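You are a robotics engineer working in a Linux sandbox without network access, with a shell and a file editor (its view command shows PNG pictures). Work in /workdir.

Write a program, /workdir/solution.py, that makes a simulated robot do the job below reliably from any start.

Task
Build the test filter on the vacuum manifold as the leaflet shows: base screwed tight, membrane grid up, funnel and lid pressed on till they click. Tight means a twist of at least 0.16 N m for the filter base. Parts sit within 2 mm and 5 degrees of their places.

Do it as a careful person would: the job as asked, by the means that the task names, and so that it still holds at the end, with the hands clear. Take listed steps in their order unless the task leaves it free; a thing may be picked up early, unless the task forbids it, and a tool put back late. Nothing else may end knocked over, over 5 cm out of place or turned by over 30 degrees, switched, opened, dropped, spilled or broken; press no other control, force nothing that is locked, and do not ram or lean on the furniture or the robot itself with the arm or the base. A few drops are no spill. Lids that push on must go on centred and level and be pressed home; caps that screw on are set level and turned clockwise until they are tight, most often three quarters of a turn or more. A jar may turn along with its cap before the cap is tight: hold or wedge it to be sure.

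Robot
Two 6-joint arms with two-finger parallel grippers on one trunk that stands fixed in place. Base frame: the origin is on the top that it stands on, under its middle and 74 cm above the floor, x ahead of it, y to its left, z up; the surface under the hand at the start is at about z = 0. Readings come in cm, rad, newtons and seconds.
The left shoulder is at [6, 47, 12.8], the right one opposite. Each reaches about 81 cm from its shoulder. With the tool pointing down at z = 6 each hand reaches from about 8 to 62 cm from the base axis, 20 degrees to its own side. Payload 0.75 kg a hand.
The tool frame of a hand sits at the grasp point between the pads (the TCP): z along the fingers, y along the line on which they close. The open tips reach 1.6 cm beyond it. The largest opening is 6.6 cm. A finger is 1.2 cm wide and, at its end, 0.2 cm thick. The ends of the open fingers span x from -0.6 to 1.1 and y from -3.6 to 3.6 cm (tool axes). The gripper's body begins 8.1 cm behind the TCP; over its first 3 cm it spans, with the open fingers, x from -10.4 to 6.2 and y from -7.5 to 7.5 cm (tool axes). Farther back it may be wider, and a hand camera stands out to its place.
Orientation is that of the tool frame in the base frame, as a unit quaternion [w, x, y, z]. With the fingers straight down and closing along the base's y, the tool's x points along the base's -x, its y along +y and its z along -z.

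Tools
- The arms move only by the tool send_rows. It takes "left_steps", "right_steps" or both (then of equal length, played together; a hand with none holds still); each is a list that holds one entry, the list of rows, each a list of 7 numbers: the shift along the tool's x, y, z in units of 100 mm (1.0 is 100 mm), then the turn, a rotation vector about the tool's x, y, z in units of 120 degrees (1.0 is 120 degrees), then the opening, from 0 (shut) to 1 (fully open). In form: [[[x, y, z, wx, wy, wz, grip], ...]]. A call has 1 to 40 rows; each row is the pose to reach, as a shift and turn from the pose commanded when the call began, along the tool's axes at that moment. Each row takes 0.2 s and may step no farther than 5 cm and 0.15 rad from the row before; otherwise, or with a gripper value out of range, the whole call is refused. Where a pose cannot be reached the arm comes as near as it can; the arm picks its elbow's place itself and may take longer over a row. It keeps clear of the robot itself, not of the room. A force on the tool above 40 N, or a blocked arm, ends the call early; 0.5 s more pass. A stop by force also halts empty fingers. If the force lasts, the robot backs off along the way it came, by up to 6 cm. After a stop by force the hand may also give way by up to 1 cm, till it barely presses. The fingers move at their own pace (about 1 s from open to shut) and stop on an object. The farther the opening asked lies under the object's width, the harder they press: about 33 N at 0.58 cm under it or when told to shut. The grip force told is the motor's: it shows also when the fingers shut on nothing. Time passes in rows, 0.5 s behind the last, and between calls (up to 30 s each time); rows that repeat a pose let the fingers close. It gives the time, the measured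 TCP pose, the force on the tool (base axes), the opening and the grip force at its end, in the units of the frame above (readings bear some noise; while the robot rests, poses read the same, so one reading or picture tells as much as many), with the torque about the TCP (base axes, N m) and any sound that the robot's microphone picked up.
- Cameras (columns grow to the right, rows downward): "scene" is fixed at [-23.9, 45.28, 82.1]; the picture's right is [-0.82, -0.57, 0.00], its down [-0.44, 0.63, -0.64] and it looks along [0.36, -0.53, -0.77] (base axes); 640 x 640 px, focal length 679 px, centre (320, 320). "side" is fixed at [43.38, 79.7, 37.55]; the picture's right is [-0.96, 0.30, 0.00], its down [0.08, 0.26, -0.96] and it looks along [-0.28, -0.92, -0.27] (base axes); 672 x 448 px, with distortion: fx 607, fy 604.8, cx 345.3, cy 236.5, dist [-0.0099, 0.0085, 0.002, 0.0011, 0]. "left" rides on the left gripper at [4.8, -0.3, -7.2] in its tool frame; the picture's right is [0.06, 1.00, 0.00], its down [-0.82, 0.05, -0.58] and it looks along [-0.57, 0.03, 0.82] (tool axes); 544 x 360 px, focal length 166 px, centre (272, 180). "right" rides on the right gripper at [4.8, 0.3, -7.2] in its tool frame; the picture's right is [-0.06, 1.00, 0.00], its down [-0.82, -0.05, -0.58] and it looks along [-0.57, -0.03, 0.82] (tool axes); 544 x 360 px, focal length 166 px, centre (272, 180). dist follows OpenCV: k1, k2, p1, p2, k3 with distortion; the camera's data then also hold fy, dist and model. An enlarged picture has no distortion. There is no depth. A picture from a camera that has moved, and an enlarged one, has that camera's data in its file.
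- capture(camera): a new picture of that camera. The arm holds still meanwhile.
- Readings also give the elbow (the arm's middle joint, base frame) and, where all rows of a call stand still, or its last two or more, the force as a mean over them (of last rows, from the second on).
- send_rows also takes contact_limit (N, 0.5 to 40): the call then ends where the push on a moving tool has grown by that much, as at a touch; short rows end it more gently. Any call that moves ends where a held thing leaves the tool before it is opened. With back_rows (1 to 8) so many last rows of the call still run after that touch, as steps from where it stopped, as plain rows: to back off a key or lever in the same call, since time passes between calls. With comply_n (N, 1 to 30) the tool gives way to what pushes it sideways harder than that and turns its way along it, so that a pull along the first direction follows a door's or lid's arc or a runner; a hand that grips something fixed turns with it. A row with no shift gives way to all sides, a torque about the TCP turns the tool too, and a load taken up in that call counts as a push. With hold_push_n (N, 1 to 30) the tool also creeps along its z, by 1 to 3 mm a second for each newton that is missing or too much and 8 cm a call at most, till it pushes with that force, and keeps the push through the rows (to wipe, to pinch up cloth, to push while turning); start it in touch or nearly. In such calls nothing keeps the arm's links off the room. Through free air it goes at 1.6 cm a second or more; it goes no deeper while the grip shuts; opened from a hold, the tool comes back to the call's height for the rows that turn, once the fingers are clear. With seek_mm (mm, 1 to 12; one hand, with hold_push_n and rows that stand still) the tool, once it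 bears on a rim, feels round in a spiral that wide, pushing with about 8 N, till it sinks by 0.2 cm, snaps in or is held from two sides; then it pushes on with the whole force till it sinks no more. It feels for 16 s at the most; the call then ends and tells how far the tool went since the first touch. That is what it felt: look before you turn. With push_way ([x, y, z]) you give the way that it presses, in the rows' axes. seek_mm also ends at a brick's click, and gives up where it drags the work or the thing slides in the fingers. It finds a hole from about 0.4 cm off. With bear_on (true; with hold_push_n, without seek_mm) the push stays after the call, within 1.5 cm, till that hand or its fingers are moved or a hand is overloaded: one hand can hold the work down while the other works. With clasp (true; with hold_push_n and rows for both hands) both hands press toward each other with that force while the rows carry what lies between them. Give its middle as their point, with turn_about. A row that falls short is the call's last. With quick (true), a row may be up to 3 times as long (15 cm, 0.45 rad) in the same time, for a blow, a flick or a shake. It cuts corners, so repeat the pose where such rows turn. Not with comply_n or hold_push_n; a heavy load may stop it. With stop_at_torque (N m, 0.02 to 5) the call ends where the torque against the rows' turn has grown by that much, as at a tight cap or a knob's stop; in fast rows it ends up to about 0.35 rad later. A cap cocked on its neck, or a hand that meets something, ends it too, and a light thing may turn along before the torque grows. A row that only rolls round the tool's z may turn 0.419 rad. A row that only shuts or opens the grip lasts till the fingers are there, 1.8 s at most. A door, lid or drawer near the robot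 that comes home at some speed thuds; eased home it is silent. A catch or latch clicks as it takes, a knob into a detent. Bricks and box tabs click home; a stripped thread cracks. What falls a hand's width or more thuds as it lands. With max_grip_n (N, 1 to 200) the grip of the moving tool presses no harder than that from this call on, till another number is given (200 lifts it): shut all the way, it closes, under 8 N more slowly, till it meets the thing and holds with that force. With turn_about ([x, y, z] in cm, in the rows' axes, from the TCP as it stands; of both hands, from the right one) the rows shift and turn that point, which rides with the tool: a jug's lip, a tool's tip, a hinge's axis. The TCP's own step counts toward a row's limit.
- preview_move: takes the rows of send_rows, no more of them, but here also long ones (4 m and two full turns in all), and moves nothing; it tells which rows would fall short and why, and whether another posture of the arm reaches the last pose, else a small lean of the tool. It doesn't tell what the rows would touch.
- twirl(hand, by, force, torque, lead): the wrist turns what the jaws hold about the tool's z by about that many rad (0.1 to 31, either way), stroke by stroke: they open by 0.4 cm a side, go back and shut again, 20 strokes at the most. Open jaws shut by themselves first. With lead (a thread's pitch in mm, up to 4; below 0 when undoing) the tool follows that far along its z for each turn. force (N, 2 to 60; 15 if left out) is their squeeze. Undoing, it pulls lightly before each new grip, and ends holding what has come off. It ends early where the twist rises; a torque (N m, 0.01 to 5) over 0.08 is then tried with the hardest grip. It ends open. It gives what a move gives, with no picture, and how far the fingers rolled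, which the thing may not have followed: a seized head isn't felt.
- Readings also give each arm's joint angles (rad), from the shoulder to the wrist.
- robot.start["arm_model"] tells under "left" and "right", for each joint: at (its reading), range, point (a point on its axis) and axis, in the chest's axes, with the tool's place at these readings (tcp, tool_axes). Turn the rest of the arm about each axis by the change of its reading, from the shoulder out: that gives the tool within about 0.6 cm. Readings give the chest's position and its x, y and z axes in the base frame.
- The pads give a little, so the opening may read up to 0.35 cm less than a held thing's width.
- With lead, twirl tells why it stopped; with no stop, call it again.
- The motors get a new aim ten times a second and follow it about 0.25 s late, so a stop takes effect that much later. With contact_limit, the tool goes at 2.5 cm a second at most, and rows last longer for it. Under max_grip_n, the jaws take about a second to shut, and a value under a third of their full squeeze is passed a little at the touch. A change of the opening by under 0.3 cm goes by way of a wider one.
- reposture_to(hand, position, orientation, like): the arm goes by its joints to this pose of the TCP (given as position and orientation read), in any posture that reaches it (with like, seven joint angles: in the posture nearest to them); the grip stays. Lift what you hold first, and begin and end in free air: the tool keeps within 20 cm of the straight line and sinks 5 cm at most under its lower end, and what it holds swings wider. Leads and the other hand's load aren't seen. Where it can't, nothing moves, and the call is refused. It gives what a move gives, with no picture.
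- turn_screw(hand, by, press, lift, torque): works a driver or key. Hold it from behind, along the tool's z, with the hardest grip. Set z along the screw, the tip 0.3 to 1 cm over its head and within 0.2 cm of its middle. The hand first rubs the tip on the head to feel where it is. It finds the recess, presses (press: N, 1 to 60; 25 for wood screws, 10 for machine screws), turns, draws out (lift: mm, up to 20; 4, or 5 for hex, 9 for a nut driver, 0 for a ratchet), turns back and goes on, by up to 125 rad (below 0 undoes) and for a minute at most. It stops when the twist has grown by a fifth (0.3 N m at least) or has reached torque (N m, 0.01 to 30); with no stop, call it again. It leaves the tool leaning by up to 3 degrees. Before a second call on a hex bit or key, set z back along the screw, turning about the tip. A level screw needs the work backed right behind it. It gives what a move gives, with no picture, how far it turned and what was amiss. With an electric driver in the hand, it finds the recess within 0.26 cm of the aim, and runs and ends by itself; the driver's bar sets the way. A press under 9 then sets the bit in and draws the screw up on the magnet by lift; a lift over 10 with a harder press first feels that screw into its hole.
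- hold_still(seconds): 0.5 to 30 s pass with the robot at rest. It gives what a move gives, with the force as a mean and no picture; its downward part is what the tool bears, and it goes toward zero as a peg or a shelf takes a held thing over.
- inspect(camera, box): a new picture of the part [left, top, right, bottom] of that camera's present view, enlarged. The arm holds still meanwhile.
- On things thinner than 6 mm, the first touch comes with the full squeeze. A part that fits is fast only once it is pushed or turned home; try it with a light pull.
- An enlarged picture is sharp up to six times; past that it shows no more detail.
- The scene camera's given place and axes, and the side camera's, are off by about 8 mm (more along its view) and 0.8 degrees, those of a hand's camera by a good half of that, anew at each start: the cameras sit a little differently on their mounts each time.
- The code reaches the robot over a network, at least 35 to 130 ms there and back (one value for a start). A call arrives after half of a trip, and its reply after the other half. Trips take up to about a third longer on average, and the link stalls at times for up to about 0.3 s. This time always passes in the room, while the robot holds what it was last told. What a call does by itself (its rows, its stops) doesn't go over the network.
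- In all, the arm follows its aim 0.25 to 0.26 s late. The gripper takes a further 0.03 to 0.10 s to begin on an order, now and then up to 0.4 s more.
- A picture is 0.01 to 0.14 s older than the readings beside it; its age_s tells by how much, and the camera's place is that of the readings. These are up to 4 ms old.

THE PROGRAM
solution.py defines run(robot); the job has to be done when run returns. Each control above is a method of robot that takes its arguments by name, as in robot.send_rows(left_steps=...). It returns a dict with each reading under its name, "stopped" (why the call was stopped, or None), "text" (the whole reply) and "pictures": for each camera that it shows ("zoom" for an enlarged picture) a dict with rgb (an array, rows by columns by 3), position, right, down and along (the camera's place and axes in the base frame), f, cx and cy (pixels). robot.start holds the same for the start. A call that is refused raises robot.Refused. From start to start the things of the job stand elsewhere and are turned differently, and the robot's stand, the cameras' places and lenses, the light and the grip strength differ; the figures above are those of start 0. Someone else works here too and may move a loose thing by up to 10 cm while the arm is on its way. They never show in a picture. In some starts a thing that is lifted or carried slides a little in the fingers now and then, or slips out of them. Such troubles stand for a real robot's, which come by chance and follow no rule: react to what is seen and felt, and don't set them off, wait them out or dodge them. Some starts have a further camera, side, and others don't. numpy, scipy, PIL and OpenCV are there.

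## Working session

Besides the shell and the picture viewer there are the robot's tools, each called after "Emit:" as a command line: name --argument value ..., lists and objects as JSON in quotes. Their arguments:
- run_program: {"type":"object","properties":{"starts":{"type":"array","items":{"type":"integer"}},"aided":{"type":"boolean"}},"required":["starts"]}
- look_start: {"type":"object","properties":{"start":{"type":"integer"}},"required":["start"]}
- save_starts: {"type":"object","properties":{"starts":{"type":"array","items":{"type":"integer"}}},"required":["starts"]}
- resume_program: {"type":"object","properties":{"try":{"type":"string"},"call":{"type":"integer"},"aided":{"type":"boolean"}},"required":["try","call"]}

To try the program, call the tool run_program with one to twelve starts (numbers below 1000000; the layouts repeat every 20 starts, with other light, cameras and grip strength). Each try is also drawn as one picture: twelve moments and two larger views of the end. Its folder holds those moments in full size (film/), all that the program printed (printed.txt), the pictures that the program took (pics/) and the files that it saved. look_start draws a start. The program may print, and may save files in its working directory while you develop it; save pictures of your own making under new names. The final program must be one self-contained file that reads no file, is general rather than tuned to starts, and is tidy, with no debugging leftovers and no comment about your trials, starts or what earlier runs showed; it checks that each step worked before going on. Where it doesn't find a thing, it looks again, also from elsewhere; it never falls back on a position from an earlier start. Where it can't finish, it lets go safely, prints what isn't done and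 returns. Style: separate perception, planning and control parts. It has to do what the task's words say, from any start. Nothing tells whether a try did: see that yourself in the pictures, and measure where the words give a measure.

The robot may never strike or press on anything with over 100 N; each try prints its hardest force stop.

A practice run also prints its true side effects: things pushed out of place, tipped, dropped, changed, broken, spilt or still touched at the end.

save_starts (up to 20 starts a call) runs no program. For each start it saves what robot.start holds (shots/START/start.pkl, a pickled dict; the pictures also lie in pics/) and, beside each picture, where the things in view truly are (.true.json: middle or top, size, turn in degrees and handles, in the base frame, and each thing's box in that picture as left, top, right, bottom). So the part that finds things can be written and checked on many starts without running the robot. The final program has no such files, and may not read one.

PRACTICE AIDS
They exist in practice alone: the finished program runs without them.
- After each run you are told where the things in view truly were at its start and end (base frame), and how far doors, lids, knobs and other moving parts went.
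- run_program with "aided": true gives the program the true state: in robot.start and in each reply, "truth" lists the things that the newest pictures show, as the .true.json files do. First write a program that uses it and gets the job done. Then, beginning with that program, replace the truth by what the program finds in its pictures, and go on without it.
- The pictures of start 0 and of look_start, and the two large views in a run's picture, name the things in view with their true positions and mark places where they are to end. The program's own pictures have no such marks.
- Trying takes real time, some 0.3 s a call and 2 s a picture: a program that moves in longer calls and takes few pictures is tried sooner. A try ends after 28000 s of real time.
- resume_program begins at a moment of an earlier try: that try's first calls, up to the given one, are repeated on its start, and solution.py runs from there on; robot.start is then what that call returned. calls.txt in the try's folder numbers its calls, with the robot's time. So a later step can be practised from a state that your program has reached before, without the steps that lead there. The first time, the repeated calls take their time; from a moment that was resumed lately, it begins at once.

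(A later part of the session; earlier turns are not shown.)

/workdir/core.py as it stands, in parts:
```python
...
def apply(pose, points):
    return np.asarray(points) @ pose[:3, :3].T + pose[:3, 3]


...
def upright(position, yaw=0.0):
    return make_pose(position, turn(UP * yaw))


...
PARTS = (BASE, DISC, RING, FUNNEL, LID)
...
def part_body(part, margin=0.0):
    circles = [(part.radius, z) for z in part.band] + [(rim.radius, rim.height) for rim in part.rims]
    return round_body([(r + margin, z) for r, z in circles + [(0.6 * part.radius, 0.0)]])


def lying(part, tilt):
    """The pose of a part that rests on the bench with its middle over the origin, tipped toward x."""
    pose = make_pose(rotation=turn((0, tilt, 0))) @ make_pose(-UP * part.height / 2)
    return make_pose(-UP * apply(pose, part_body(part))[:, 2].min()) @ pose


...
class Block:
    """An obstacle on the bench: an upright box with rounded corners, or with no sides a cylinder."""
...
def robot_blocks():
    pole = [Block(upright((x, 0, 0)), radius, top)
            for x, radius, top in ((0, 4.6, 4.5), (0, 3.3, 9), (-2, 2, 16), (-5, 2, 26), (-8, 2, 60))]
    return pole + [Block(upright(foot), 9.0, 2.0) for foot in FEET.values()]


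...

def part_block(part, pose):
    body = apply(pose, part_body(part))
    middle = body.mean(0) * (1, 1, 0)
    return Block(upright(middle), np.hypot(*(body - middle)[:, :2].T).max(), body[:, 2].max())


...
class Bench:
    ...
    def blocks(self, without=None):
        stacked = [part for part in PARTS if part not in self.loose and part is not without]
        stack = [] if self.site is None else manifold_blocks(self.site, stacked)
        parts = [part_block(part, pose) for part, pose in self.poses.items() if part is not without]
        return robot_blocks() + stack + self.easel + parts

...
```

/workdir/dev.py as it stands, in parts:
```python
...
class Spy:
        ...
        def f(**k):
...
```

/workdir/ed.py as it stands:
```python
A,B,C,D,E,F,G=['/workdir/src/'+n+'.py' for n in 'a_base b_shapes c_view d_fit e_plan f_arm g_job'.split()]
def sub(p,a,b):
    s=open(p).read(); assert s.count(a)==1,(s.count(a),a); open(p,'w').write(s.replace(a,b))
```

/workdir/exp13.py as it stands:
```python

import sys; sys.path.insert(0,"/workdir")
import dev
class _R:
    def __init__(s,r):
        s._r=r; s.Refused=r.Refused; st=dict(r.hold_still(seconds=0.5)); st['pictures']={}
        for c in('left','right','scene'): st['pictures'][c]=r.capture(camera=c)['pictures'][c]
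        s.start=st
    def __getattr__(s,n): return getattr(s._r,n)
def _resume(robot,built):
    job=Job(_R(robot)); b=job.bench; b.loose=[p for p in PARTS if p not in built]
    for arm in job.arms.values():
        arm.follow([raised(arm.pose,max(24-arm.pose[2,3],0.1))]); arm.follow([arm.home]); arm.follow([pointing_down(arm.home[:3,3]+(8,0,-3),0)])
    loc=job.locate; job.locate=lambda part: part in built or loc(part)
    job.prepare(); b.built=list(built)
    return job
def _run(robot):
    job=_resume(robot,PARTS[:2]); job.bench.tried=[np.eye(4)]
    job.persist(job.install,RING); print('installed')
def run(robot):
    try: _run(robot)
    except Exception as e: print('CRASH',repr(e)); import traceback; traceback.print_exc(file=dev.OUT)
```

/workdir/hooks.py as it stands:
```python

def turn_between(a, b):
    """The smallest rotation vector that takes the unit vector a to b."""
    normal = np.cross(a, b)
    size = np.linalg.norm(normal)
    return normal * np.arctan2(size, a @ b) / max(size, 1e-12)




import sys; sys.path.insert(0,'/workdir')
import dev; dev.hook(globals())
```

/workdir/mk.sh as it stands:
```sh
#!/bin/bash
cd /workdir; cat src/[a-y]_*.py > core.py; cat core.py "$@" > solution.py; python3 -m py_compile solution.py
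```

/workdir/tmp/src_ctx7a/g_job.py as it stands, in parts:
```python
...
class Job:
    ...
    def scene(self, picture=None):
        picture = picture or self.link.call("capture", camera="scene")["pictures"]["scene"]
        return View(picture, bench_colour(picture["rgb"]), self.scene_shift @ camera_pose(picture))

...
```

Emit:
run_program --starts '[398,402,404,405,406,407,408,409]' --aided true

```text
start 398: the program ran to its end; ended at 783 s after 899 calls; force stops 0; side effects: none; picture: runs/074_start398/film.png
truly, at the start (base frame, cm): support disc middle [9.2, -0.7, 0.5], turned 115.0 degrees; membrane ring middle [14.5, -35.0, 0.5], turned -112.0 degrees; filter base middle [2.3, -14.4, 1.8], turned -175.0 degrees; filter funnel middle [13.9, 19.0, 3.8], turned -79.0 degrees; vented lid middle [35.8, 28.6, 1.3], turned -179.0 degrees; leaflet middle [36.4, -1.8, 13.3], turned -99.0 degrees
truly, at the end (base frame, cm): support disc middle [18.0, -5.0, 11.2], turned -32.0 degrees; membrane ring middle [18.0, -5.0, 11.6], turned -137.0 degrees; filter base middle [18.0, -5.0, 9.3], turned 120.0 degrees; filter funnel middle [18.0, -5.0, 14.5], turned 169.0 degrees; vented lid middle [18.0, -5.0, 18.8], turned -58.0 degrees
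(shallow filter base right 1.6 ) membrane ring: stopped in row 18 (right hand): the held thing left the tool; the commanded pose is now the measured one
membrane ring: stopped in row 8 (right hand): the held thing left the tool; the commanded pose is now the measured one
(shallow filter funnel left 2.2 ) filter funnel: it is not seen clearly
The filter is built.

start 402: the program ran to its end; ended at 862 s after 859 calls; force stops 0; side effects: none; picture: runs/074_start402/film.png
truly, at the start (base frame, cm): support disc middle [20.0, 6.1, 0.5], turned 104.0 degrees; membrane ring middle [8.5, 22.5, 0.5], turned 56.0 degrees; filter base middle [17.5, 21.3, 1.8], turned 28.0 degrees; filter funnel middle [7.7, -12.4, 3.8], turned -51.0 degrees; vented lid middle [22.4, -9.0, 1.3], turned 22.0 degrees
truly, at the end (base frame, cm): support disc middle [12.0, 5.0, 11.2], turned -79.0 degrees; membrane ring middle [12.0, 5.0, 11.6], turned 99.0 degrees; filter base middle [12.0, 5.0, 9.3], turned 87.0 degrees; filter funnel middle [18.7, -8.5, 2.9], turned 134.0 degrees; vented lid middle [23.8, -10.6, 1.3], turned 17.0 degrees
(shallow filter base left 1.5 ) (shallow filter funnel right 2.3 ) (shallow filter funnel left 2.4 ) filter funnel: stopped in row 9 (left hand): the held thing left the tool; the commanded pose is now the measured one
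filter funnel: neither arm gets at it
filter funnel: neither arm gets at it
filter funnel: neither arm gets at it
filter funnel: neither arm gets at it
filter funnel: neither arm gets at it
filter funnel: neither arm gets at it
filter funnel: neither arm gets at it
filter funnel: neither arm gets at it
Stopped: the filter funnel could not be fitted.
Not done: filter funnel, vented lid.

start 404: the program ran to its end; ended at 559 s after 629 calls; force stops 0; side effects: none; picture: runs/074_start404/film.png
truly, at the start (base frame, cm): support disc middle [24.1, 39.6, 0.5], turned -73.0 degrees; membrane ring middle [5.7, -9.3, 0.5], turned 128.0 degrees; filter base middle [20.1, -17.1, 1.8], turned -146.0 degrees; filter funnel middle [9.1, 12.6, 3.8], turned 50.0 degrees; vented lid middle [16.2, 28.8, 1.3], turned 50.0 degrees
truly, at the end (base frame, cm): support disc middle [18.0, 5.0, 11.2], turned -55.0 degrees; membrane ring middle [18.0, 5.0, 11.6], turned -127.0 degrees; filter base middle [18.0, 5.0, 9.3], turned -27.0 degrees; filter funnel middle [18.0, 5.0, 14.5], turned 121.0 degrees; vented lid middle [18.0, 5.0, 18.8], turned 111.0 degrees
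(shallow filter base right 1.5 ) (shallow filter base left 1.4 ) (shallow filter funnel left 2.0 ) filter funnel: stopped in row 2 (left hand): the held thing left the tool; the commanded pose is now the measured one
(shallow filter funnel left 1.9 ) The filter is built.

start 405: the program ran to its end; ended at 805 s after 889 calls; force stops 0; side effects: none; picture: runs/074_start405/film.png
truly, at the start (base frame, cm): support disc middle [1.5, 8.7, 0.5], turned -96.0 degrees; membrane ring middle [25.8, -7.9, 0.5], turned -130.0 degrees; filter base middle [15.4, -15.4, 1.8], turned 73.0 degrees; filter funnel middle [3.7, -11.6, 3.8], turned -136.0 degrees; vented lid middle [24.7, 19.8, 1.3], turned 10.0 degrees; leaflet middle [47.2, -4.0, 13.3], turned -96.0 degrees
truly, at the end (base frame, cm): support disc middle [18.0, 5.0, 11.2], turned -25.0 degrees; membrane ring middle [18.0, 5.0, 11.6], turned -86.0 degrees; filter base middle [18.0, 5.0, 9.3], turned 42.0 degrees; filter funnel middle [18.0, 5.0, 14.5], turned -70.0 degrees; vented lid middle [18.0, 5.0, 18.8], turned 73.0 degrees
(shallow filter base right 1.6 ) filter base: it is not seen clearly
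(shallow filter funnel right 2.3 ) (shallow filter funnel left 2.5 ) The filter is built.

start 406: the program ran to its end; ended at 632 s after 719 calls; force stops 0; side effects: none; picture: runs/074_start406/film.png
truly, at the start (base frame, cm): support disc middle [7.4, 10.0, 0.5], turned -177.0 degrees; membrane ring middle [11.3, -23.1, 0.5], turned -93.0 degrees; filter base middle [10.8, -7.4, 1.8], turned 85.0 degrees; filter funnel middle [15.4, 16.0, 3.8], turned -48.0 degrees; vented lid middle [35.7, 10.1, 1.3], turned 85.0 degrees; leaflet middle [43.6, -18.9, 13.3], turned -91.0 degrees
truly, at the end (base frame, cm): support disc middle [18.0, -5.0, 11.2], turned 109.0 degrees; membrane ring middle [18.0, -5.0, 11.6], turned 164.0 degrees; filter base middle [18.0, -5.0, 9.3], turned 96.0 degrees; filter funnel middle [18.0, -5.0, 14.5], turned -159.0 degrees; vented lid middle [18.0, -5.0, 18.8], turned -6.0 degrees; leaflet middle [43.6, -18.9, 13.3], turned -91.0 degrees
(shallow filter base right 1.5 ) (shallow filter funnel left 2.1 ) (shallow filter funnel right 2.4 ) The filter is built.

start 407: the program ran to its end; ended at 737 s after 843 calls; force stops 0; side effects: none; picture: runs/074_start407/film.png
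truly, at the start (base frame, cm): support disc middle [15.5, -33.2, 0.5], turned 70.0 degrees; membrane ring middle [30.1, 22.3, 0.5], turned 76.0 degrees; filter base middle [20.6, 4.8, 1.8], turned 36.0 degrees; filter funnel middle [28.2, -21.6, 3.8], turned -65.0 degrees; vented lid middle [30.2, -8.7, 1.3], turned 12.0 degrees
truly, at the end (base frame, cm): support disc middle [12.0, 5.0, 11.2], turned 102.0 degrees; membrane ring middle [12.0, 5.0, 11.6], turned 121.0 degrees; filter base middle [12.0, 5.0, 9.3], turned -141.0 degrees; filter funnel middle [12.0, 5.0, 14.5], turned 20.0 degrees; vented lid middle [12.0, 5.0, 18.8], turned 86.0 degrees
(shallow filter base left 1.0 ) (shallow filter funnel right 2.5 ) (shallow filter funnel left 2.6 ) The filter is built.

start 408: the program ran to its end; ended at 611 s after 694 calls; force stops 0; side effects: none; picture: runs/074_start408/film.png
truly, at the start (base frame, cm): support disc middle [7.1, -10.0, 0.5], turned 51.0 degrees; membrane ring middle [18.5, -21.1, 0.5], turned 75.0 degrees; filter base middle [29.5, -31.5, 1.8], turned -149.0 degrees; filter funnel middle [21.9, 22.3, 3.8], turned 18.0 degrees; vented lid middle [9.5, 14.9, 1.3], turned -28.0 degrees; leaflet middle [39.1, 2.0, 13.3], turned -88.0 degrees
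truly, at the end (base frame, cm): support disc middle [18.0, -5.0, 11.2], turned -22.0 degrees; membrane ring middle [18.0, -5.0, 11.6], turned 12.0 degrees; filter base middle [18.0, -5.0, 9.3], turned -164.0 degrees; filter funnel middle [18.0, -5.0, 14.5], turned -115.0 degrees; vented lid middle [18.0, -5.0, 18.8], turned -124.0 degrees
(shallow filter base right 1.3 ) (shallow filter funnel left 2.1 ) (shallow filter funnel right 2.0 ) The filter is built.

start 409: the program ran to its end; ended at 747 s after 821 calls; force stops 0; side effects: none; picture: runs/074_start409/film.png
truly, at the start (base frame, cm): support disc middle [9.4, -5.5, 0.5], turned -36.0 degrees; membrane ring middle [10.2, -17.2, 0.5], turned 62.0 degrees; filter base middle [2.4, -29.6, 1.8], turned -68.0 degrees; filter funnel middle [16.0, 29.9, 3.8], turned 58.0 degrees; vented lid middle [9.9, 5.3, 1.3], turned -101.0 degrees; leaflet middle [42.8, -15.9, 13.3], turned -90.0 degrees
truly, at the end (base frame, cm): support disc middle [18.0, -5.0, 11.2], turned 56.0 degrees; membrane ring middle [18.0, -5.0, 11.6], turned 39.0 degrees; filter base middle [18.0, -5.0, 9.3], turned -169.0 degrees; filter funnel middle [18.0, -5.0, 14.5], turned 103.0 degrees; vented lid middle [18.0, -5.0, 18.8], turned 128.0 degrees; leaflet middle [42.8, -15.9, 13.3], turned -90.0 degrees
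(shallow filter base right 1.3 ) (shallow filter funnel left 2.3 ) (shallow filter funnel right 2.3 ) The filter is built.
```

```bash
cd /workdir && ./mk.sh && cp solution.py final_v8.py; n=$(grep -an "left the tool" runs/074_start402/log.txt | head -1 | cut -d: -f1); sed -n "$((n-6)),$((n+75))p" runs/074_start402/log.txt | grep -av "      \. " | cut -c1-210 | head -50; python3 - <<'E'
import glob,cv2,numpy as np
num=lambda f:int(f.split('/')[-1].split('_')[0])
d='/workdir/runs/074_start402/pics/'
s=sorted(glob.glob(d+'*scene.png'),key=num)[-1]; r=sorted(glob.glob(d+'*right.png')+glob.glob(d+'*left.png'),key=num)[-1]; print(s,r)
a=cv2.imread(s); b=cv2.imread(r); b=cv2.resize(b,(967,640)); cv2.imwrite('/workdir/tmp/v.png',np.hstack([a,b]))
E
```

```text
[563]    hold [-0.18 -0.01  8.29] [0.4 0. ] 5.68
[564]    settle 1 err mm [ 0.3 -0.9 -4.5] deg 0.2
[564] SHALLOW 2.427880453531662
[564] set_on
[564]    settle 0 err mm [0. 0. 0.] deg 0.0
[566] CALL   STOP stopped in row 9 (left hand): the held thing left the tool; the commanded pose is now the measured one  [23.35, 1.45, 24.86] [2.8, -8.5, 6.5] [0.27, 0.09, 0.05] 0.01
[566] !!! set_on stopped in row 9 (left hand): the held thing left the tool; the commanded pose is now the measured one
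[566] recover
[573]    settle 5 err mm [ 0.4 -0.4 -1.4] deg 0.3
[574] CALL    ['left hand out of reach, approached as far as the arm can: row 2 (row 2: joint 5 at its end (1 is at the shoulder); short'] [23.37, 1.51, 29.76] [-3.4, 9.0, -4.1] [-0.26, -0.07, -0.01] 6.58
[576]    f155_lid_identify sup 0.81 n 112 pos [23.35 -9.76  0.49] d [-0.15  0.34  0.49] tilt [-0.5 -0.6] T[22.6, -9.2] z0.0 tilt0 yaw20.0
[577]    f156_funnel_identify sup 0.07 n 15 pos [18.29 -6.43  0.02] d [0.04 0.17 0.02] tilt [ 0.1 -0.2] T[18.4, -6.0] z-1.2 tilt90 yaw-53.0
[578]    f157_funnel_any sup 0.82 n 150 mid [18.98 -6.75  2.88] tilt 91 T[18.4, -6.0] z-1.2 tilt90 yaw-53.0
[578] seen left True 4 {'lid': [23.3, -9.8], 'funnel': [21.9, -4.4]}
[578] ===== filter funnel T[18.4, -6.0] z-1.2 tilt90 yaw-53.0
[580]    f158_lid_identify sup 0.80 n 110 pos [ 22.43 -10.28  -0.05] d [-0.02  0.17 -0.05] tilt [ 0.9 -0.3] T[22.6, -9.2] z0.0 tilt0 yaw20.0
[581]    f159_funnel_identify sup 0.13 n 29 pos [17.15 -8.4   0.  ] d [-0.4 -0.4  0. ] tilt [-0.5  0.1] T[18.4, -6.0] z-1.2 tilt90 yaw-53.0
[582]    f160_funnel_any sup 0.80 n 148 mid [18.03 -7.28  3.25] tilt 89 T[18.4, -6.0] z-1.2 tilt90 yaw-53.0
[582] seen scene True 4 {'lid': [22.4, -10.3], 'funnel': [21.0, -5.0]}
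[583] over left [21.   -4.99  3.21] None 0 calls
[586] over right [21.   -4.99  3.21] None 2 calls
[587] over left [21.   -4.99  3.21] None 0 calls
[590] over right [21.   -4.99  3.21] yaw 220 lean 50 2 calls
[592]    f161_lid_identify sup 0.61 n 81 pos [25.17 -9.71  1.01] d [-0.43  0.04  1.01] tilt [-1.3 -3.3] T[22.6, -9.2] z0.0 tilt0 yaw20.0
[593]    f162_funnel_identify sup 0.13 n 32 pos [20.12 -7.75  0.05] d [ 0.47 -0.45  0.05] tilt [ 0.2 -1.3] T[18.4, -6.0] z-1.2 tilt90 yaw-53.0
[594]    f163_funnel_any sup 0.82 n 148 mid [20.65 -6.51  2.96] tilt 92 T[18.4, -6.0] z-1.2 tilt90 yaw-53.0
[594] seen right True 4 {'lid': [25.2, -9.7], 'funnel': [23.5, -4.1]}
[595] over right [23.53 -4.11  3.07] None 0 calls
[595] move_clear
[595] !!! install neither arm gets at it
[595] recover
[595] ===== filter funnel T[18.4, -6.0] z-1.2 tilt90 yaw-53.0
[597]    f164_funnel_identify sup 0.04 n 9 pos [38.58 -5.57 -0.01] d [-0.32 -0.02 -0.01] tilt [ 0.2 -0.1] T[18.4, -6.0] z-1.2 tilt90 yaw-53.0
[598]    f165_funnel_any sup 0.14 n 26 mid [38.14 -3.91  2.9 ] tilt 90 T[18.4, -6.0] z-1.2 tilt90 yaw-53.0
[599]    f166_funnel_identify sup 0.03 n 6 pos [ 38.5  -15.67  -0.  ] d [-0.4   0.03 -0.  ] tilt [ 0.4 -0.3] T[18.4, -6.0] z-1.2 tilt90 yaw-53.0
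[600]    f167_funnel_any sup 0.10 n 18 mid [ 37.95 -18.25   3.01] tilt 90 T[18.4, -6.0] z-1.2 tilt90 yaw-53.0
[601]    f168_funnel_identify sup 0.01 n 3 pos [ 38.9  -11.32   0.  ] d [-0.    0.18  0.  ] tilt [0.1 0.1] T[18.4, -6.0] z-1.2 tilt90 yaw-53.0
[602]    f169_funnel_any sup 0.13 n 20 mid [38.2  -6.54  2.74] tilt 90 T[18.4, -6.0] z-1.2 tilt90 yaw-53.0
[603]    f170_funnel_identify sup 0.06 n 13 pos [37.97 -0.99  1.  ] d [-1.28 -0.69  1.  ] tilt [-0.4  0.2] T[18.4, -6.0] z-1.2 tilt90 yaw-53.0
[604]    f171_funnel_any sup 0.17 n 31 mid [38.13  1.74  2.97] tilt 91 T[18.4, -6.0] z-1.2 tilt90 yaw-53.0
[605]    f172_funnel_identify sup 0.00 n 1 pos [ 38.94 -20.94   0.  ] d [0.04 0.01 0.  ] tilt [-0.  -0.1] T[18.4, -6.0] z-1.2 tilt90 yaw-53.0
[606]    f173_funnel_any sup 0.10 n 17 mid [ 38.04 -17.66   2.89] tilt 90 T[18.4, -6.0] z-1.2 tilt90 yaw-53.0
[607]    f174_funnel_identify sup 0.02 n 4 pos [ 38.91 -25.57  -0.  ] d [ 0.01 -0.07 -0.  ] tilt [-0.2 -0.1] T[18.4, -6.0] z-1.2 tilt90 yaw-53.0
[608]    f175_funnel_any sup 0.19 n 17 mid [ 37.9  -29.58   2.93] tilt 90 T[18.4, -6.0] z-1.2 tilt90 yaw-53.0
[608] seen scene False 13 {'lid': [25.2, -9.7]}
[612]    f176_lid_identify sup 0.79 n 109 pos [ 22.43 -10.28  -0.04] d [-0.02  0.17 -0.04] tilt [ 0.9 -0.2] T[22.6, -9.2] z0.0 tilt0 yaw20.0
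[613]    f177_funnel_identify sup 0.14 n 30 pos [17.11 -8.36  0.02] d [-0.09 -0.36  0.02] tilt [-0.4  0.1] T[18.4, -6.0] z-1.2 tilt90 yaw-53.0
[614]    f178_funnel_any sup 0.82 n 151 mid [18.05 -7.24  3.19] tilt 89 T[18.4, -6.0] z-1.2 tilt90 yaw-53.0
[614] seen scene True 4 {'lid': [22.4, -10.3], 'funnel': [21.0, -4.9]}
[615] over left [21.01 -4.94  3.14] None 0 calls
/workdir/runs/074_start402/pics/879_scene.png /workdir/runs/074_start402/pics/889_right.png
```

View /workdir/tmp/v.png

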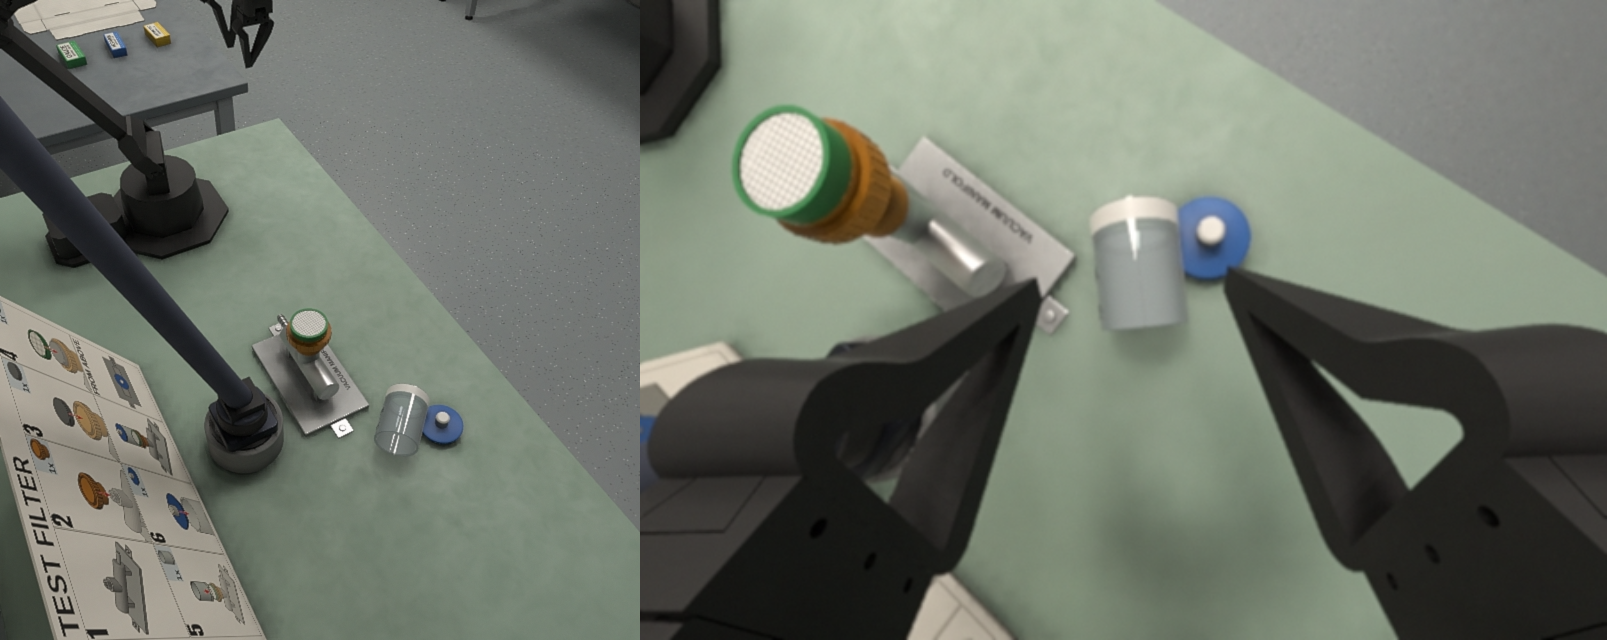

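```bash
cd /workdir && grep -n "part_block" src/*.py && python3 - <<'E'
from ed import *
sub(E,'''def part_block(part, pose):
    body = apply(pose, part_body(part))
    middle = body.mean(0) * (1, 1, 0)
    return Block(upright(middle), np.hypot(*(body - middle)[:, :2].T).max(), body[:, 2].max())
''','''def part_blocks(part, pose):
    """A part as two cylinders: its whole width, and a knob that may stand out above that."""
    body = apply(pose, part_body(part))
    middle = upright(body.mean(0) * (1, 1, 0))
    radii = np.hypot(*(body[:, :2] - middle[:2, 3]).T)
    return [Block(middle, radii.max(), body[radii > radii.max() / 2, 2].max()),
            Block(middle, radii.max() / 2, body[:, 2].max())]
''')
sub(E,'''        parts = [part_block(part, pose) for part, pose in self.poses.items() if part is not without]
        return robot_blocks() + stack + self.easel + parts''','''        parts = [part_blocks(part, pose) for part, pose in self.poses.items() if part is not without]
        return sum(parts, robot_blocks() + stack + self.easel)''')
E
sed -e 's/job=_resume(robot,PARTS\[:2\]); job.bench.tried=\[np.eye(4)\]/job=_resume(robot,PARTS[:3])/; s/job.persist(job.install,RING)/job.persist(job.install,FUNNEL)/' exp13.py > exp20.py; tail -8 exp20.py; ./mk.sh exp20.py hooks.py; python3 -c "
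from core import *
for p in PARTS:
  for pose in (np.eye(4),)+tuple(lying(p,np.radians(t)) for t in p.lies): print(p.name,[(round(b.radius,2),round(b.top,2)) for b in part_blocks(p,pose)])"
```

```text
src/e_plan.py:40:def part_block(part, pose):
src/e_plan.py:296:        parts = [part_block(part, pose) for part, pose in self.poses.items() if part is not without]
    job.prepare(); b.built=list(built)
    return job
def _run(robot):
    job=_resume(robot,PARTS[:3])
    job.persist(job.install,FUNNEL); print('installed')
def run(robot):
    try: _run(robot)
    except Exception as e: print('CRASH',repr(e)); import traceback; traceback.print_exc(file=dev.OUT)
filter base [(np.float64(2.91), np.float64(3.6)), (np.float64(1.46), np.float64(3.6))]
filter base [(np.float64(3.16), np.float64(5.26)), (np.float64(1.58), np.float64(5.69))]
filter base [(np.float64(2.91), np.float64(3.6)), (np.float64(1.46), np.float64(3.6))]
support disc [(np.float64(2.1), np.float64(0.9)), (np.float64(1.05), np.float64(0.9))]
membrane ring [(np.float64(2.44), np.float64(1.0)), (np.float64(1.22), np.float64(1.0))]
filter funnel [(np.float64(2.89), np.float64(7.5)), (np.float64(1.45), np.float64(7.5))]
filter funnel [(np.float64(5.51), np.float64(5.78)), (np.float64(2.76), np.float64(5.78))]
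filter funnel [(np.float64(2.89), np.float64(7.5)), (np.float64(1.45), np.float64(7.5))]
vented lid [(np.float64(2.95), np.float64(1.05)), (np.float64(1.48), np.float64(2.45))]
```

Emit:
resume_program --try "074_start402" --call 578 --aided true

```text
start 402: the program ran to its end; ended at 864 s after 379 calls; force stops 0; side effects: none; picture: runs/075_start402/film.png
truly, at the start (base frame, cm): support disc middle [20.0, 6.1, 0.5], turned 104.0 degrees; membrane ring middle [8.5, 22.5, 0.5], turned 56.0 degrees; filter base middle [17.5, 21.3, 1.8], turned 28.0 degrees; filter funnel middle [7.7, -12.4, 3.8], turned -51.0 degrees; vented lid middle [22.4, -9.0, 1.3], turned 22.0 degrees
truly, at the end (base frame, cm): support disc middle [12.0, 5.0, 11.2], turned -80.0 degrees; membrane ring middle [12.0, 5.0, 11.6], turned 99.0 degrees; filter base middle [12.0, 5.0, 9.3], turned 87.0 degrees; filter funnel middle [12.0, 5.0, 14.5], turned 132.0 degrees; vented lid middle [23.3, -10.0, 1.3], turned 19.0 degrees; leaflet middle [-18.1, -3.2, 13.3], turned 90.0 degrees
filter funnel: it is not seen clearly
installed
```

```bash
cd /workdir && ./mk.sh && cp solution.py final_v9.py && mkdir -p tmp/src_v9 && cp src/*.py tmp/src_v9/ && (cd /tmp/sm && python3 -c "import runpy; runpy.run_path('/workdir/solution.py'); print('loads')"); awk 'length>120' solution.py; diff final_v7.py final_v9.py | head -120
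```

```text
loads
9a10
> from contextlib import suppress
640c641,642
< def part_block(part, pose):
---
> def part_blocks(part, pose):
>     """A part as two cylinders: its whole width, and a knob that may stand out above that."""
642,643c644,647
<     middle = body.mean(0) * (1, 1, 0)
<     return Block(upright(middle), np.hypot(*(body - middle)[:, :2].T).max(), body[:, 2].max())
---
>     middle = upright(body.mean(0) * (1, 1, 0))
>     radii = np.hypot(*(body[:, :2] - middle[:2, 3]).T)
>     return [Block(middle, radii.max(), body[radii > radii.max() / 2, 2].max()),
>             Block(middle, radii.max() / 2, body[:, 2].max())]
896,897c900,901
<         parts = [part_block(part, pose) for part, pose in self.poses.items() if part is not without]
<         return robot_blocks() + stack + self.easel + parts
---
>         parts = [part_blocks(part, pose) for part, pose in self.poses.items() if part is not without]
>         return sum(parts, robot_blocks() + stack + self.easel)
1169a1174,1178
>     @property
>     def height(self):
>         """How high its lowest point is above the bench."""
>         return apply(self.pose, part_body(self.part))[:, 2].min()
> 
1258,1260c1267,1272
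<         """Measures how the carried part lies in the fingers now."""
<         load = self.load
<         fit = load.arm.measure_part(load.part, load.pose, 0.3, 0.03, 0.6)
---
>         """Measures how the carried part lies in the fingers now. It may have slid down as far as their tips."""
>         load, fits = self.load, []
>         for slide in np.arange(0, max(reach_down(load.part, load.pose, load.arm.pose), 1), 1.4):
>             if all(fit.support < 0.6 for fit in fits):
>                 fits.append(load.arm.measure_part(load.part, raised(load.pose, -slide), 0.3, 0.03, 0.6))
>         fit = max(fits, key=lambda fit: fit.support)
1425,1426c1437,1438
<     def put_down(self):
<         """Stands the carried part on a free spot that the building arm reaches."""
---
>     def lower_to_bench(self):
>         """Lowers the carried part over a free spot that the building arm reaches, till it bears on something."""
1441c1453,1461
<         if arm.pose[2, 3] - down[2, 3] > 1.5:
---
>         if self.load.height > 1.5:
>             with suppress(Trouble):
>                 self.measure_hold()
> 
>     def put_down(self):
>         """Puts the carried part on the bench. If it stops short at two spots, it hangs lower than it seems."""
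>         load = self.load
>         self.lower_to_bench()
>         if load.height > 1.5:
1443,1446c1463,1466
<             raise Trouble("something is in the way")
<         arm.ease_off()
<         bench.loose.append(part)
<         bench.poses[part] = self.load.pose
---
>             self.lower_to_bench()
>         load.arm.ease_off()
>         self.bench.loose.append(load.part)
>         self.bench.poses[load.part] = load.pose
```

Emit:
run_program --starts '[410,411,412,413,414,415,416,417,418,419,420,421]'

```text
start 410: the program ran to its end; ended at 846 s after 934 calls; force stops 0; side effects: none; picture: runs/076_start410/film.png
truly, at the start (base frame, cm): support disc middle [33.7, 19.5, 0.5], turned -33.0 degrees; membrane ring middle [9.7, -0.1, 0.5], turned 153.0 degrees; filter base middle [3.1, -20.1, 1.8], turned 33.0 degrees; filter funnel middle [20.9, 19.4, 3.8], turned -125.0 degrees; vented lid middle [10.7, 18.4, 1.3], turned 45.0 degrees; leaflet middle [38.5, -11.5, 13.3], turned -104.0 degrees
truly, at the end (base frame, cm): support disc middle [18.0, -5.0, 11.2], turned -130.0 degrees; membrane ring middle [18.0, -5.0, 11.6], turned 145.0 degrees; filter base middle [18.0, -5.0, 9.3], turned -46.0 degrees; filter funnel middle [18.0, -5.0, 14.5], turned 125.0 degrees; vented lid middle [18.0, -5.0, 18.8], turned -60.0 degrees; leaflet middle [38.5, -11.5, 13.3], turned -104.0 degrees
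filter base: it is not seen clearly
The filter is built.

start 411: the program ran to its end; ended at 719 s after 816 calls; force stops 0; side effects: none; picture: runs/076_start411/film.png
truly, at the start (base frame, cm): support disc middle [2.9, 24.9, 0.5], turned -144.0 degrees; membrane ring middle [15.5, -18.4, 0.5], turned -47.0 degrees; filter base middle [33.1, -4.1, 1.8], turned 162.0 degrees; filter funnel middle [3.4, 12.0, 3.8], turned 160.0 degrees; vented lid middle [17.8, 36.9, 1.3], turned 104.0 degrees
truly, at the end (base frame, cm): support disc middle [18.0, 5.0, 11.2], turned -41.0 degrees; membrane ring middle [18.0, 5.0, 11.6], turned 23.0 degrees; filter base middle [18.0, 5.0, 9.3], turned -107.0 degrees; filter funnel middle [18.0, 5.0, 14.5], turned -130.0 degrees; vented lid middle [18.0, 5.0, 18.8], turned 156.0 degrees
The filter is built.

start 412: the program ran to its end; ended at 696 s after 789 calls; force stops 0; side effects: none; picture: runs/076_start412/film.png
truly, at the start (base frame, cm): support disc middle [31.0, 9.1, 0.5], turned 149.0 degrees; membrane ring middle [25.3, 23.0, 0.5], turned -76.0 degrees; filter base middle [22.5, 13.5, 1.8], turned 134.0 degrees; filter funnel middle [16.4, -8.6, 3.8], turned 64.0 degrees; vented lid middle [14.3, -21.5, 1.3], turned -28.0 degrees
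truly, at the end (base frame, cm): support disc middle [12.0, 5.0, 11.2], turned -149.0 degrees; membrane ring middle [12.0, 5.0, 11.6], turned -25.0 degrees; filter base middle [12.0, 5.0, 9.3], turned -158.0 degrees; filter funnel middle [12.0, 5.0, 14.5], turned 94.0 degrees; vented lid middle [12.0, 5.0, 18.8], turned 32.0 degrees
vented lid: stopped in row 12 (left hand): the held thing left the tool; the commanded pose is now the measured one
vented lid: stopped in row 19 (left hand): the held thing left the tool; the commanded pose is now the measured one
The filter is built.

start 413: the program ran to its end; ended at 1311 s after 1156 calls; force stops 0; side effects: test lid on the floor; picture: runs/076_start413/film.png
truly, at the start (base frame, cm): support disc middle [7.8, 7.1, 0.5], turned 143.0 degrees; membrane ring middle [28.8, 4.2, 0.5], turned -121.0 degrees; filter base middle [14.0, -9.1, 1.8], turned -40.0 degrees; filter funnel middle [26.6, 22.9, 3.8], turned -30.0 degrees; vented lid middle [19.3, 41.7, 1.3], turned -4.0 degrees
truly, at the end (base frame, cm): support disc middle [18.0, 5.0, 11.2], turned -38.0 degrees; membrane ring middle [18.0, 5.0, 11.6], turned -74.0 degrees; filter base middle [18.0, 5.0, 9.3], turned -4.0 degrees; filter funnel middle [18.0, 5.0, 14.5], turned -30.0 degrees; vented lid middle [-10.0, -84.2, -72.7], turned -77.0 degrees
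filter base: it is not where it was seen
filter funnel: stopped in row 8 (left hand): the held thing left the tool; the commanded pose is now the measured one
vented lid: stopped in row 34 (left hand): the held thing left the tool; the commanded pose is now the measured one
vented lid: it was not found on the bench
vented lid: it was not found on the bench
vented lid: it was not found on the bench
vented lid: it was not found on the bench
vented lid: it was not found on the bench
vented lid: it was not found on the bench
vented lid: it was not found on the bench
vented lid: it was not found on the bench
Stopped: the vented lid could not be fitted.
Not done: vented lid.

start 414: the program ran to its end; ended at 828 s after 907 calls; force stops 0; side effects: none; picture: runs/076_start414/film.png
truly, at the start (base frame, cm): support disc middle [10.3, 6.3, 0.5], turned 103.0 degrees; membrane ring middle [18.9, -41.1, 0.5], turned -3.0 degrees; filter base middle [25.1, -23.9, 1.8], turned -106.0 degrees; filter funnel middle [11.9, 24.0, 3.8], turned -71.0 degrees; vented lid middle [22.7, 10.4, 1.3], turned -148.0 degrees; leaflet middle [46.3, -11.5, 13.3], turned -87.0 degrees
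truly, at the end (base frame, cm): support disc middle [18.0, -5.0, 11.2], turned -33.0 degrees; membrane ring middle [18.0, -5.0, 11.6], turned -35.0 degrees; filter base middle [18.0, -5.0, 9.3], turned -151.0 degrees; filter funnel middle [18.0, -5.0, 14.5], turned -119.0 degrees; vented lid middle [18.0, -5.0, 18.8], turned -163.0 degrees; leaflet middle [46.3, -11.5, 13.3], turned -87.0 degrees
support disc: stopped in row 14 (right hand): the held thing left the tool; the commanded pose is now the measured one
The filter is built.

start 415: the program ran to its end; ended at 631 s after 734 calls; force stops 0; side effects: none; picture: runs/076_start415/film.png
truly, at the start (base frame, cm): support disc middle [19.9, 12.5, 0.5], turned 85.0 degrees; membrane ring middle [9.0, -8.5, 0.5], turned -27.0 degrees; filter base middle [17.2, -22.2, 1.8], turned 120.0 degrees; filter funnel middle [0.4, 29.7, 3.8], turned -39.0 degrees; vented lid middle [8.9, 12.8, 1.3], turned -94.0 degrees; leaflet middle [43.3, 7.0, 13.3], turned -79.0 degrees
truly, at the end (base frame, cm): support disc middle [18.0, -5.0, 11.2], turned 59.0 degrees; membrane ring middle [18.0, -5.0, 11.6], turned -10.0 degrees; filter base middle [18.0, -5.0, 9.3], turned 50.0 degrees; filter funnel middle [18.0, -5.0, 14.5], turned -57.0 degrees; vented lid middle [18.0, -5.0, 18.8], turned -100.0 degrees
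The filter is built.

start 416: the program ran to its end; ended at 677 s after 706 calls; force stops 0; side effects: none; picture: runs/076_start416/film.png
truly, at the start (base frame, cm): support disc middle [28.0, 10.9, 0.5], turned 34.0 degrees; membrane ring middle [18.6, -24.1, 0.5], turned 106.0 degrees; filter base middle [27.0, -33.6, 1.8], turned 145.0 degrees; filter funnel middle [7.0, -11.0, 3.8], turned -91.0 degrees; vented lid middle [11.2, 9.9, 1.3], turned 48.0 degrees; leaflet middle [43.9, -14.9, 13.3], turned -86.0 degrees
truly, at the end (base frame, cm): support disc middle [18.0, -5.0, 11.2], turned -116.0 degrees; membrane ring middle [18.0, -5.0, 11.6], turned 40.0 degrees; filter base middle [18.0, -5.0, 9.3], turned 107.0 degrees; filter funnel middle [18.0, -5.0, 14.5], turned 178.0 degrees; vented lid middle [18.0, -5.0, 18.8], turned -30.0 degrees; leaflet middle [43.9, -14.9, 13.3], turned -86.0 degrees
The filter is built.

start 417: the program ran to its end; ended at 560 s after 637 calls; force stops 0; side effects: none; picture: runs/076_start417/film.png
truly, at the start (base frame, cm): support disc middle [26.0, 5.1, 0.5], turned -139.0 degrees; membrane ring middle [24.0, 13.5, 0.5], turned -40.0 degrees; filter base middle [4.7, 12.4, 1.8], turned 89.0 degrees; filter funnel middle [20.2, -19.2, 3.8], turned -136.0 degrees; vented lid middle [20.2, -8.8, 1.3], turned 90.0 degrees
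truly, at the end (base frame, cm): support disc middle [12.0, 5.0, 11.2], turned -93.0 degrees; membrane ring middle [12.1, 5.0, 11.6], turned 25.0 degrees; filter base middle [12.0, 5.0, 9.3], turned 115.0 degrees; filter funnel middle [12.0, 5.0, 14.5], turned -68.0 degrees; vented lid middle [12.0, 5.0, 18.8], turned 152.0 degrees
support disc: it is not seen clearly
The filter is built.

start 418: the program ran to its end; ended at 792 s after 930 calls; force stops 0; side effects: none; picture: runs/076_start418/film.png
truly, at the start (base frame, cm): support disc middle [9.2, -0.7, 0.5], turned 115.0 degrees; membrane ring middle [14.5, -35.0, 0.5], turned -112.0 degrees; filter base middle [2.3, -14.4, 1.8], turned -175.0 degrees; filter funnel middle [13.9, 19.0, 3.8], turned -79.0 degrees; vented lid middle [35.8, 28.6, 1.3], turned -179.0 degrees; leaflet middle [36.4, -1.8, 13.3], turned -99.0 degrees
truly, at the end (base frame, cm): support disc middle [18.0, -5.0, 11.2], turned -33.0 degrees; membrane ring middle [18.0, -5.0, 11.6], turned -169.0 degrees; filter base middle [18.0, -5.0, 9.3], turned 116.0 degrees; filter funnel middle [18.0, -5.0, 14.5], turned -180.0 degrees; vented lid middle [18.0, -5.0, 18.8], turned 100.0 degrees
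The filter is built.

start 419: the program ran to its end; ended at 667 s after 735 calls; force stops 0; side effects: none; picture: runs/076_start419/film.png
truly, at the start (base frame, cm): support disc middle [5.0, -14.6, 0.5], turned 107.0 degrees; membrane ring middle [24.3, 10.7, 0.5], turned -101.0 degrees; filter base middle [15.3, 12.8, 1.8], turned -94.0 degrees; filter funnel middle [23.4, -4.0, 3.8], turned 62.0 degrees; vented lid middle [30.6, -34.7, 1.3], turned 159.0 degrees
truly, at the end (base frame, cm): support disc middle [12.0, -5.0, 11.2], turned -84.0 degrees; membrane ring middle [12.0, -4.9, 11.6], turned 31.0 degrees; filter base middle [12.0, -5.0, 9.3], turned 136.0 degrees; filter funnel middle [12.0, -5.0, 14.5], turned 8.0 degrees; vented lid middle [12.0, -5.0, 18.8], turned 131.0 degrees
The filter is built.

start 420: the program ran to its end; ended at 764 s after 894 calls; force stops 0; side effects: none; picture: runs/076_start420/film.png
truly, at the start (base frame, cm): support disc middle [31.2, 22.1, 0.5], turned 89.0 degrees; membrane ring middle [16.1, -36.8, 0.5], turned -167.0 degrees; filter base middle [28.6, -19.2, 1.8], turned 140.0 degrees; filter funnel middle [28.5, 1.0, 3.8], turned 145.0 degrees; vented lid middle [10.1, 32.0, 1.3], turned 159.0 degrees; leaflet middle [51.2, -4.2, 13.3], turned -89.0 degrees
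truly, at the end (base frame, cm): support disc middle [18.0, -5.0, 11.2], turned -57.0 degrees; membrane ring middle [18.0, -5.0, 11.6], turned -22.0 degrees; filter base middle [18.0, -5.0, 9.3], turned 94.0 degrees; filter funnel middle [18.0, -5.0, 14.5], turned 79.0 degrees; vented lid middle [18.0, -5.0, 18.8], turned 105.0 degrees
The filter is built.

start 421: the program ran to its end; ended at 764 s after 892 calls; force stops 0; side effects: none; picture: runs/076_start421/film.png
truly, at the start (base frame, cm): support disc middle [32.0, 16.6, 0.5], turned -159.0 degrees; membrane ring middle [6.0, -33.7, 0.5], turned -25.0 degrees; filter base middle [1.5, -14.9, 1.8], turned -5.0 degrees; filter funnel middle [19.5, 15.7, 3.8], turned 66.0 degrees; vented lid middle [0.1, 23.3, 1.3], turned -119.0 degrees; leaflet middle [43.5, -14.8, 13.3], turned -103.0 degrees
truly, at the end (base frame, cm): support disc middle [18.0, -5.0, 11.2], turned 124.0 degrees; membrane ring middle [18.0, -5.0, 11.6], turned 57.0 degrees; filter base middle [18.0, -5.0, 9.3], turned -68.0 degrees; filter funnel middle [18.0, -5.0, 14.5], turned 6.0 degrees; vented lid middle [18.0, -5.0, 18.8], turned -141.0 degrees; leaflet middle [43.5, -14.8, 13.3], turned -103.0 degrees
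The filter is built.
```

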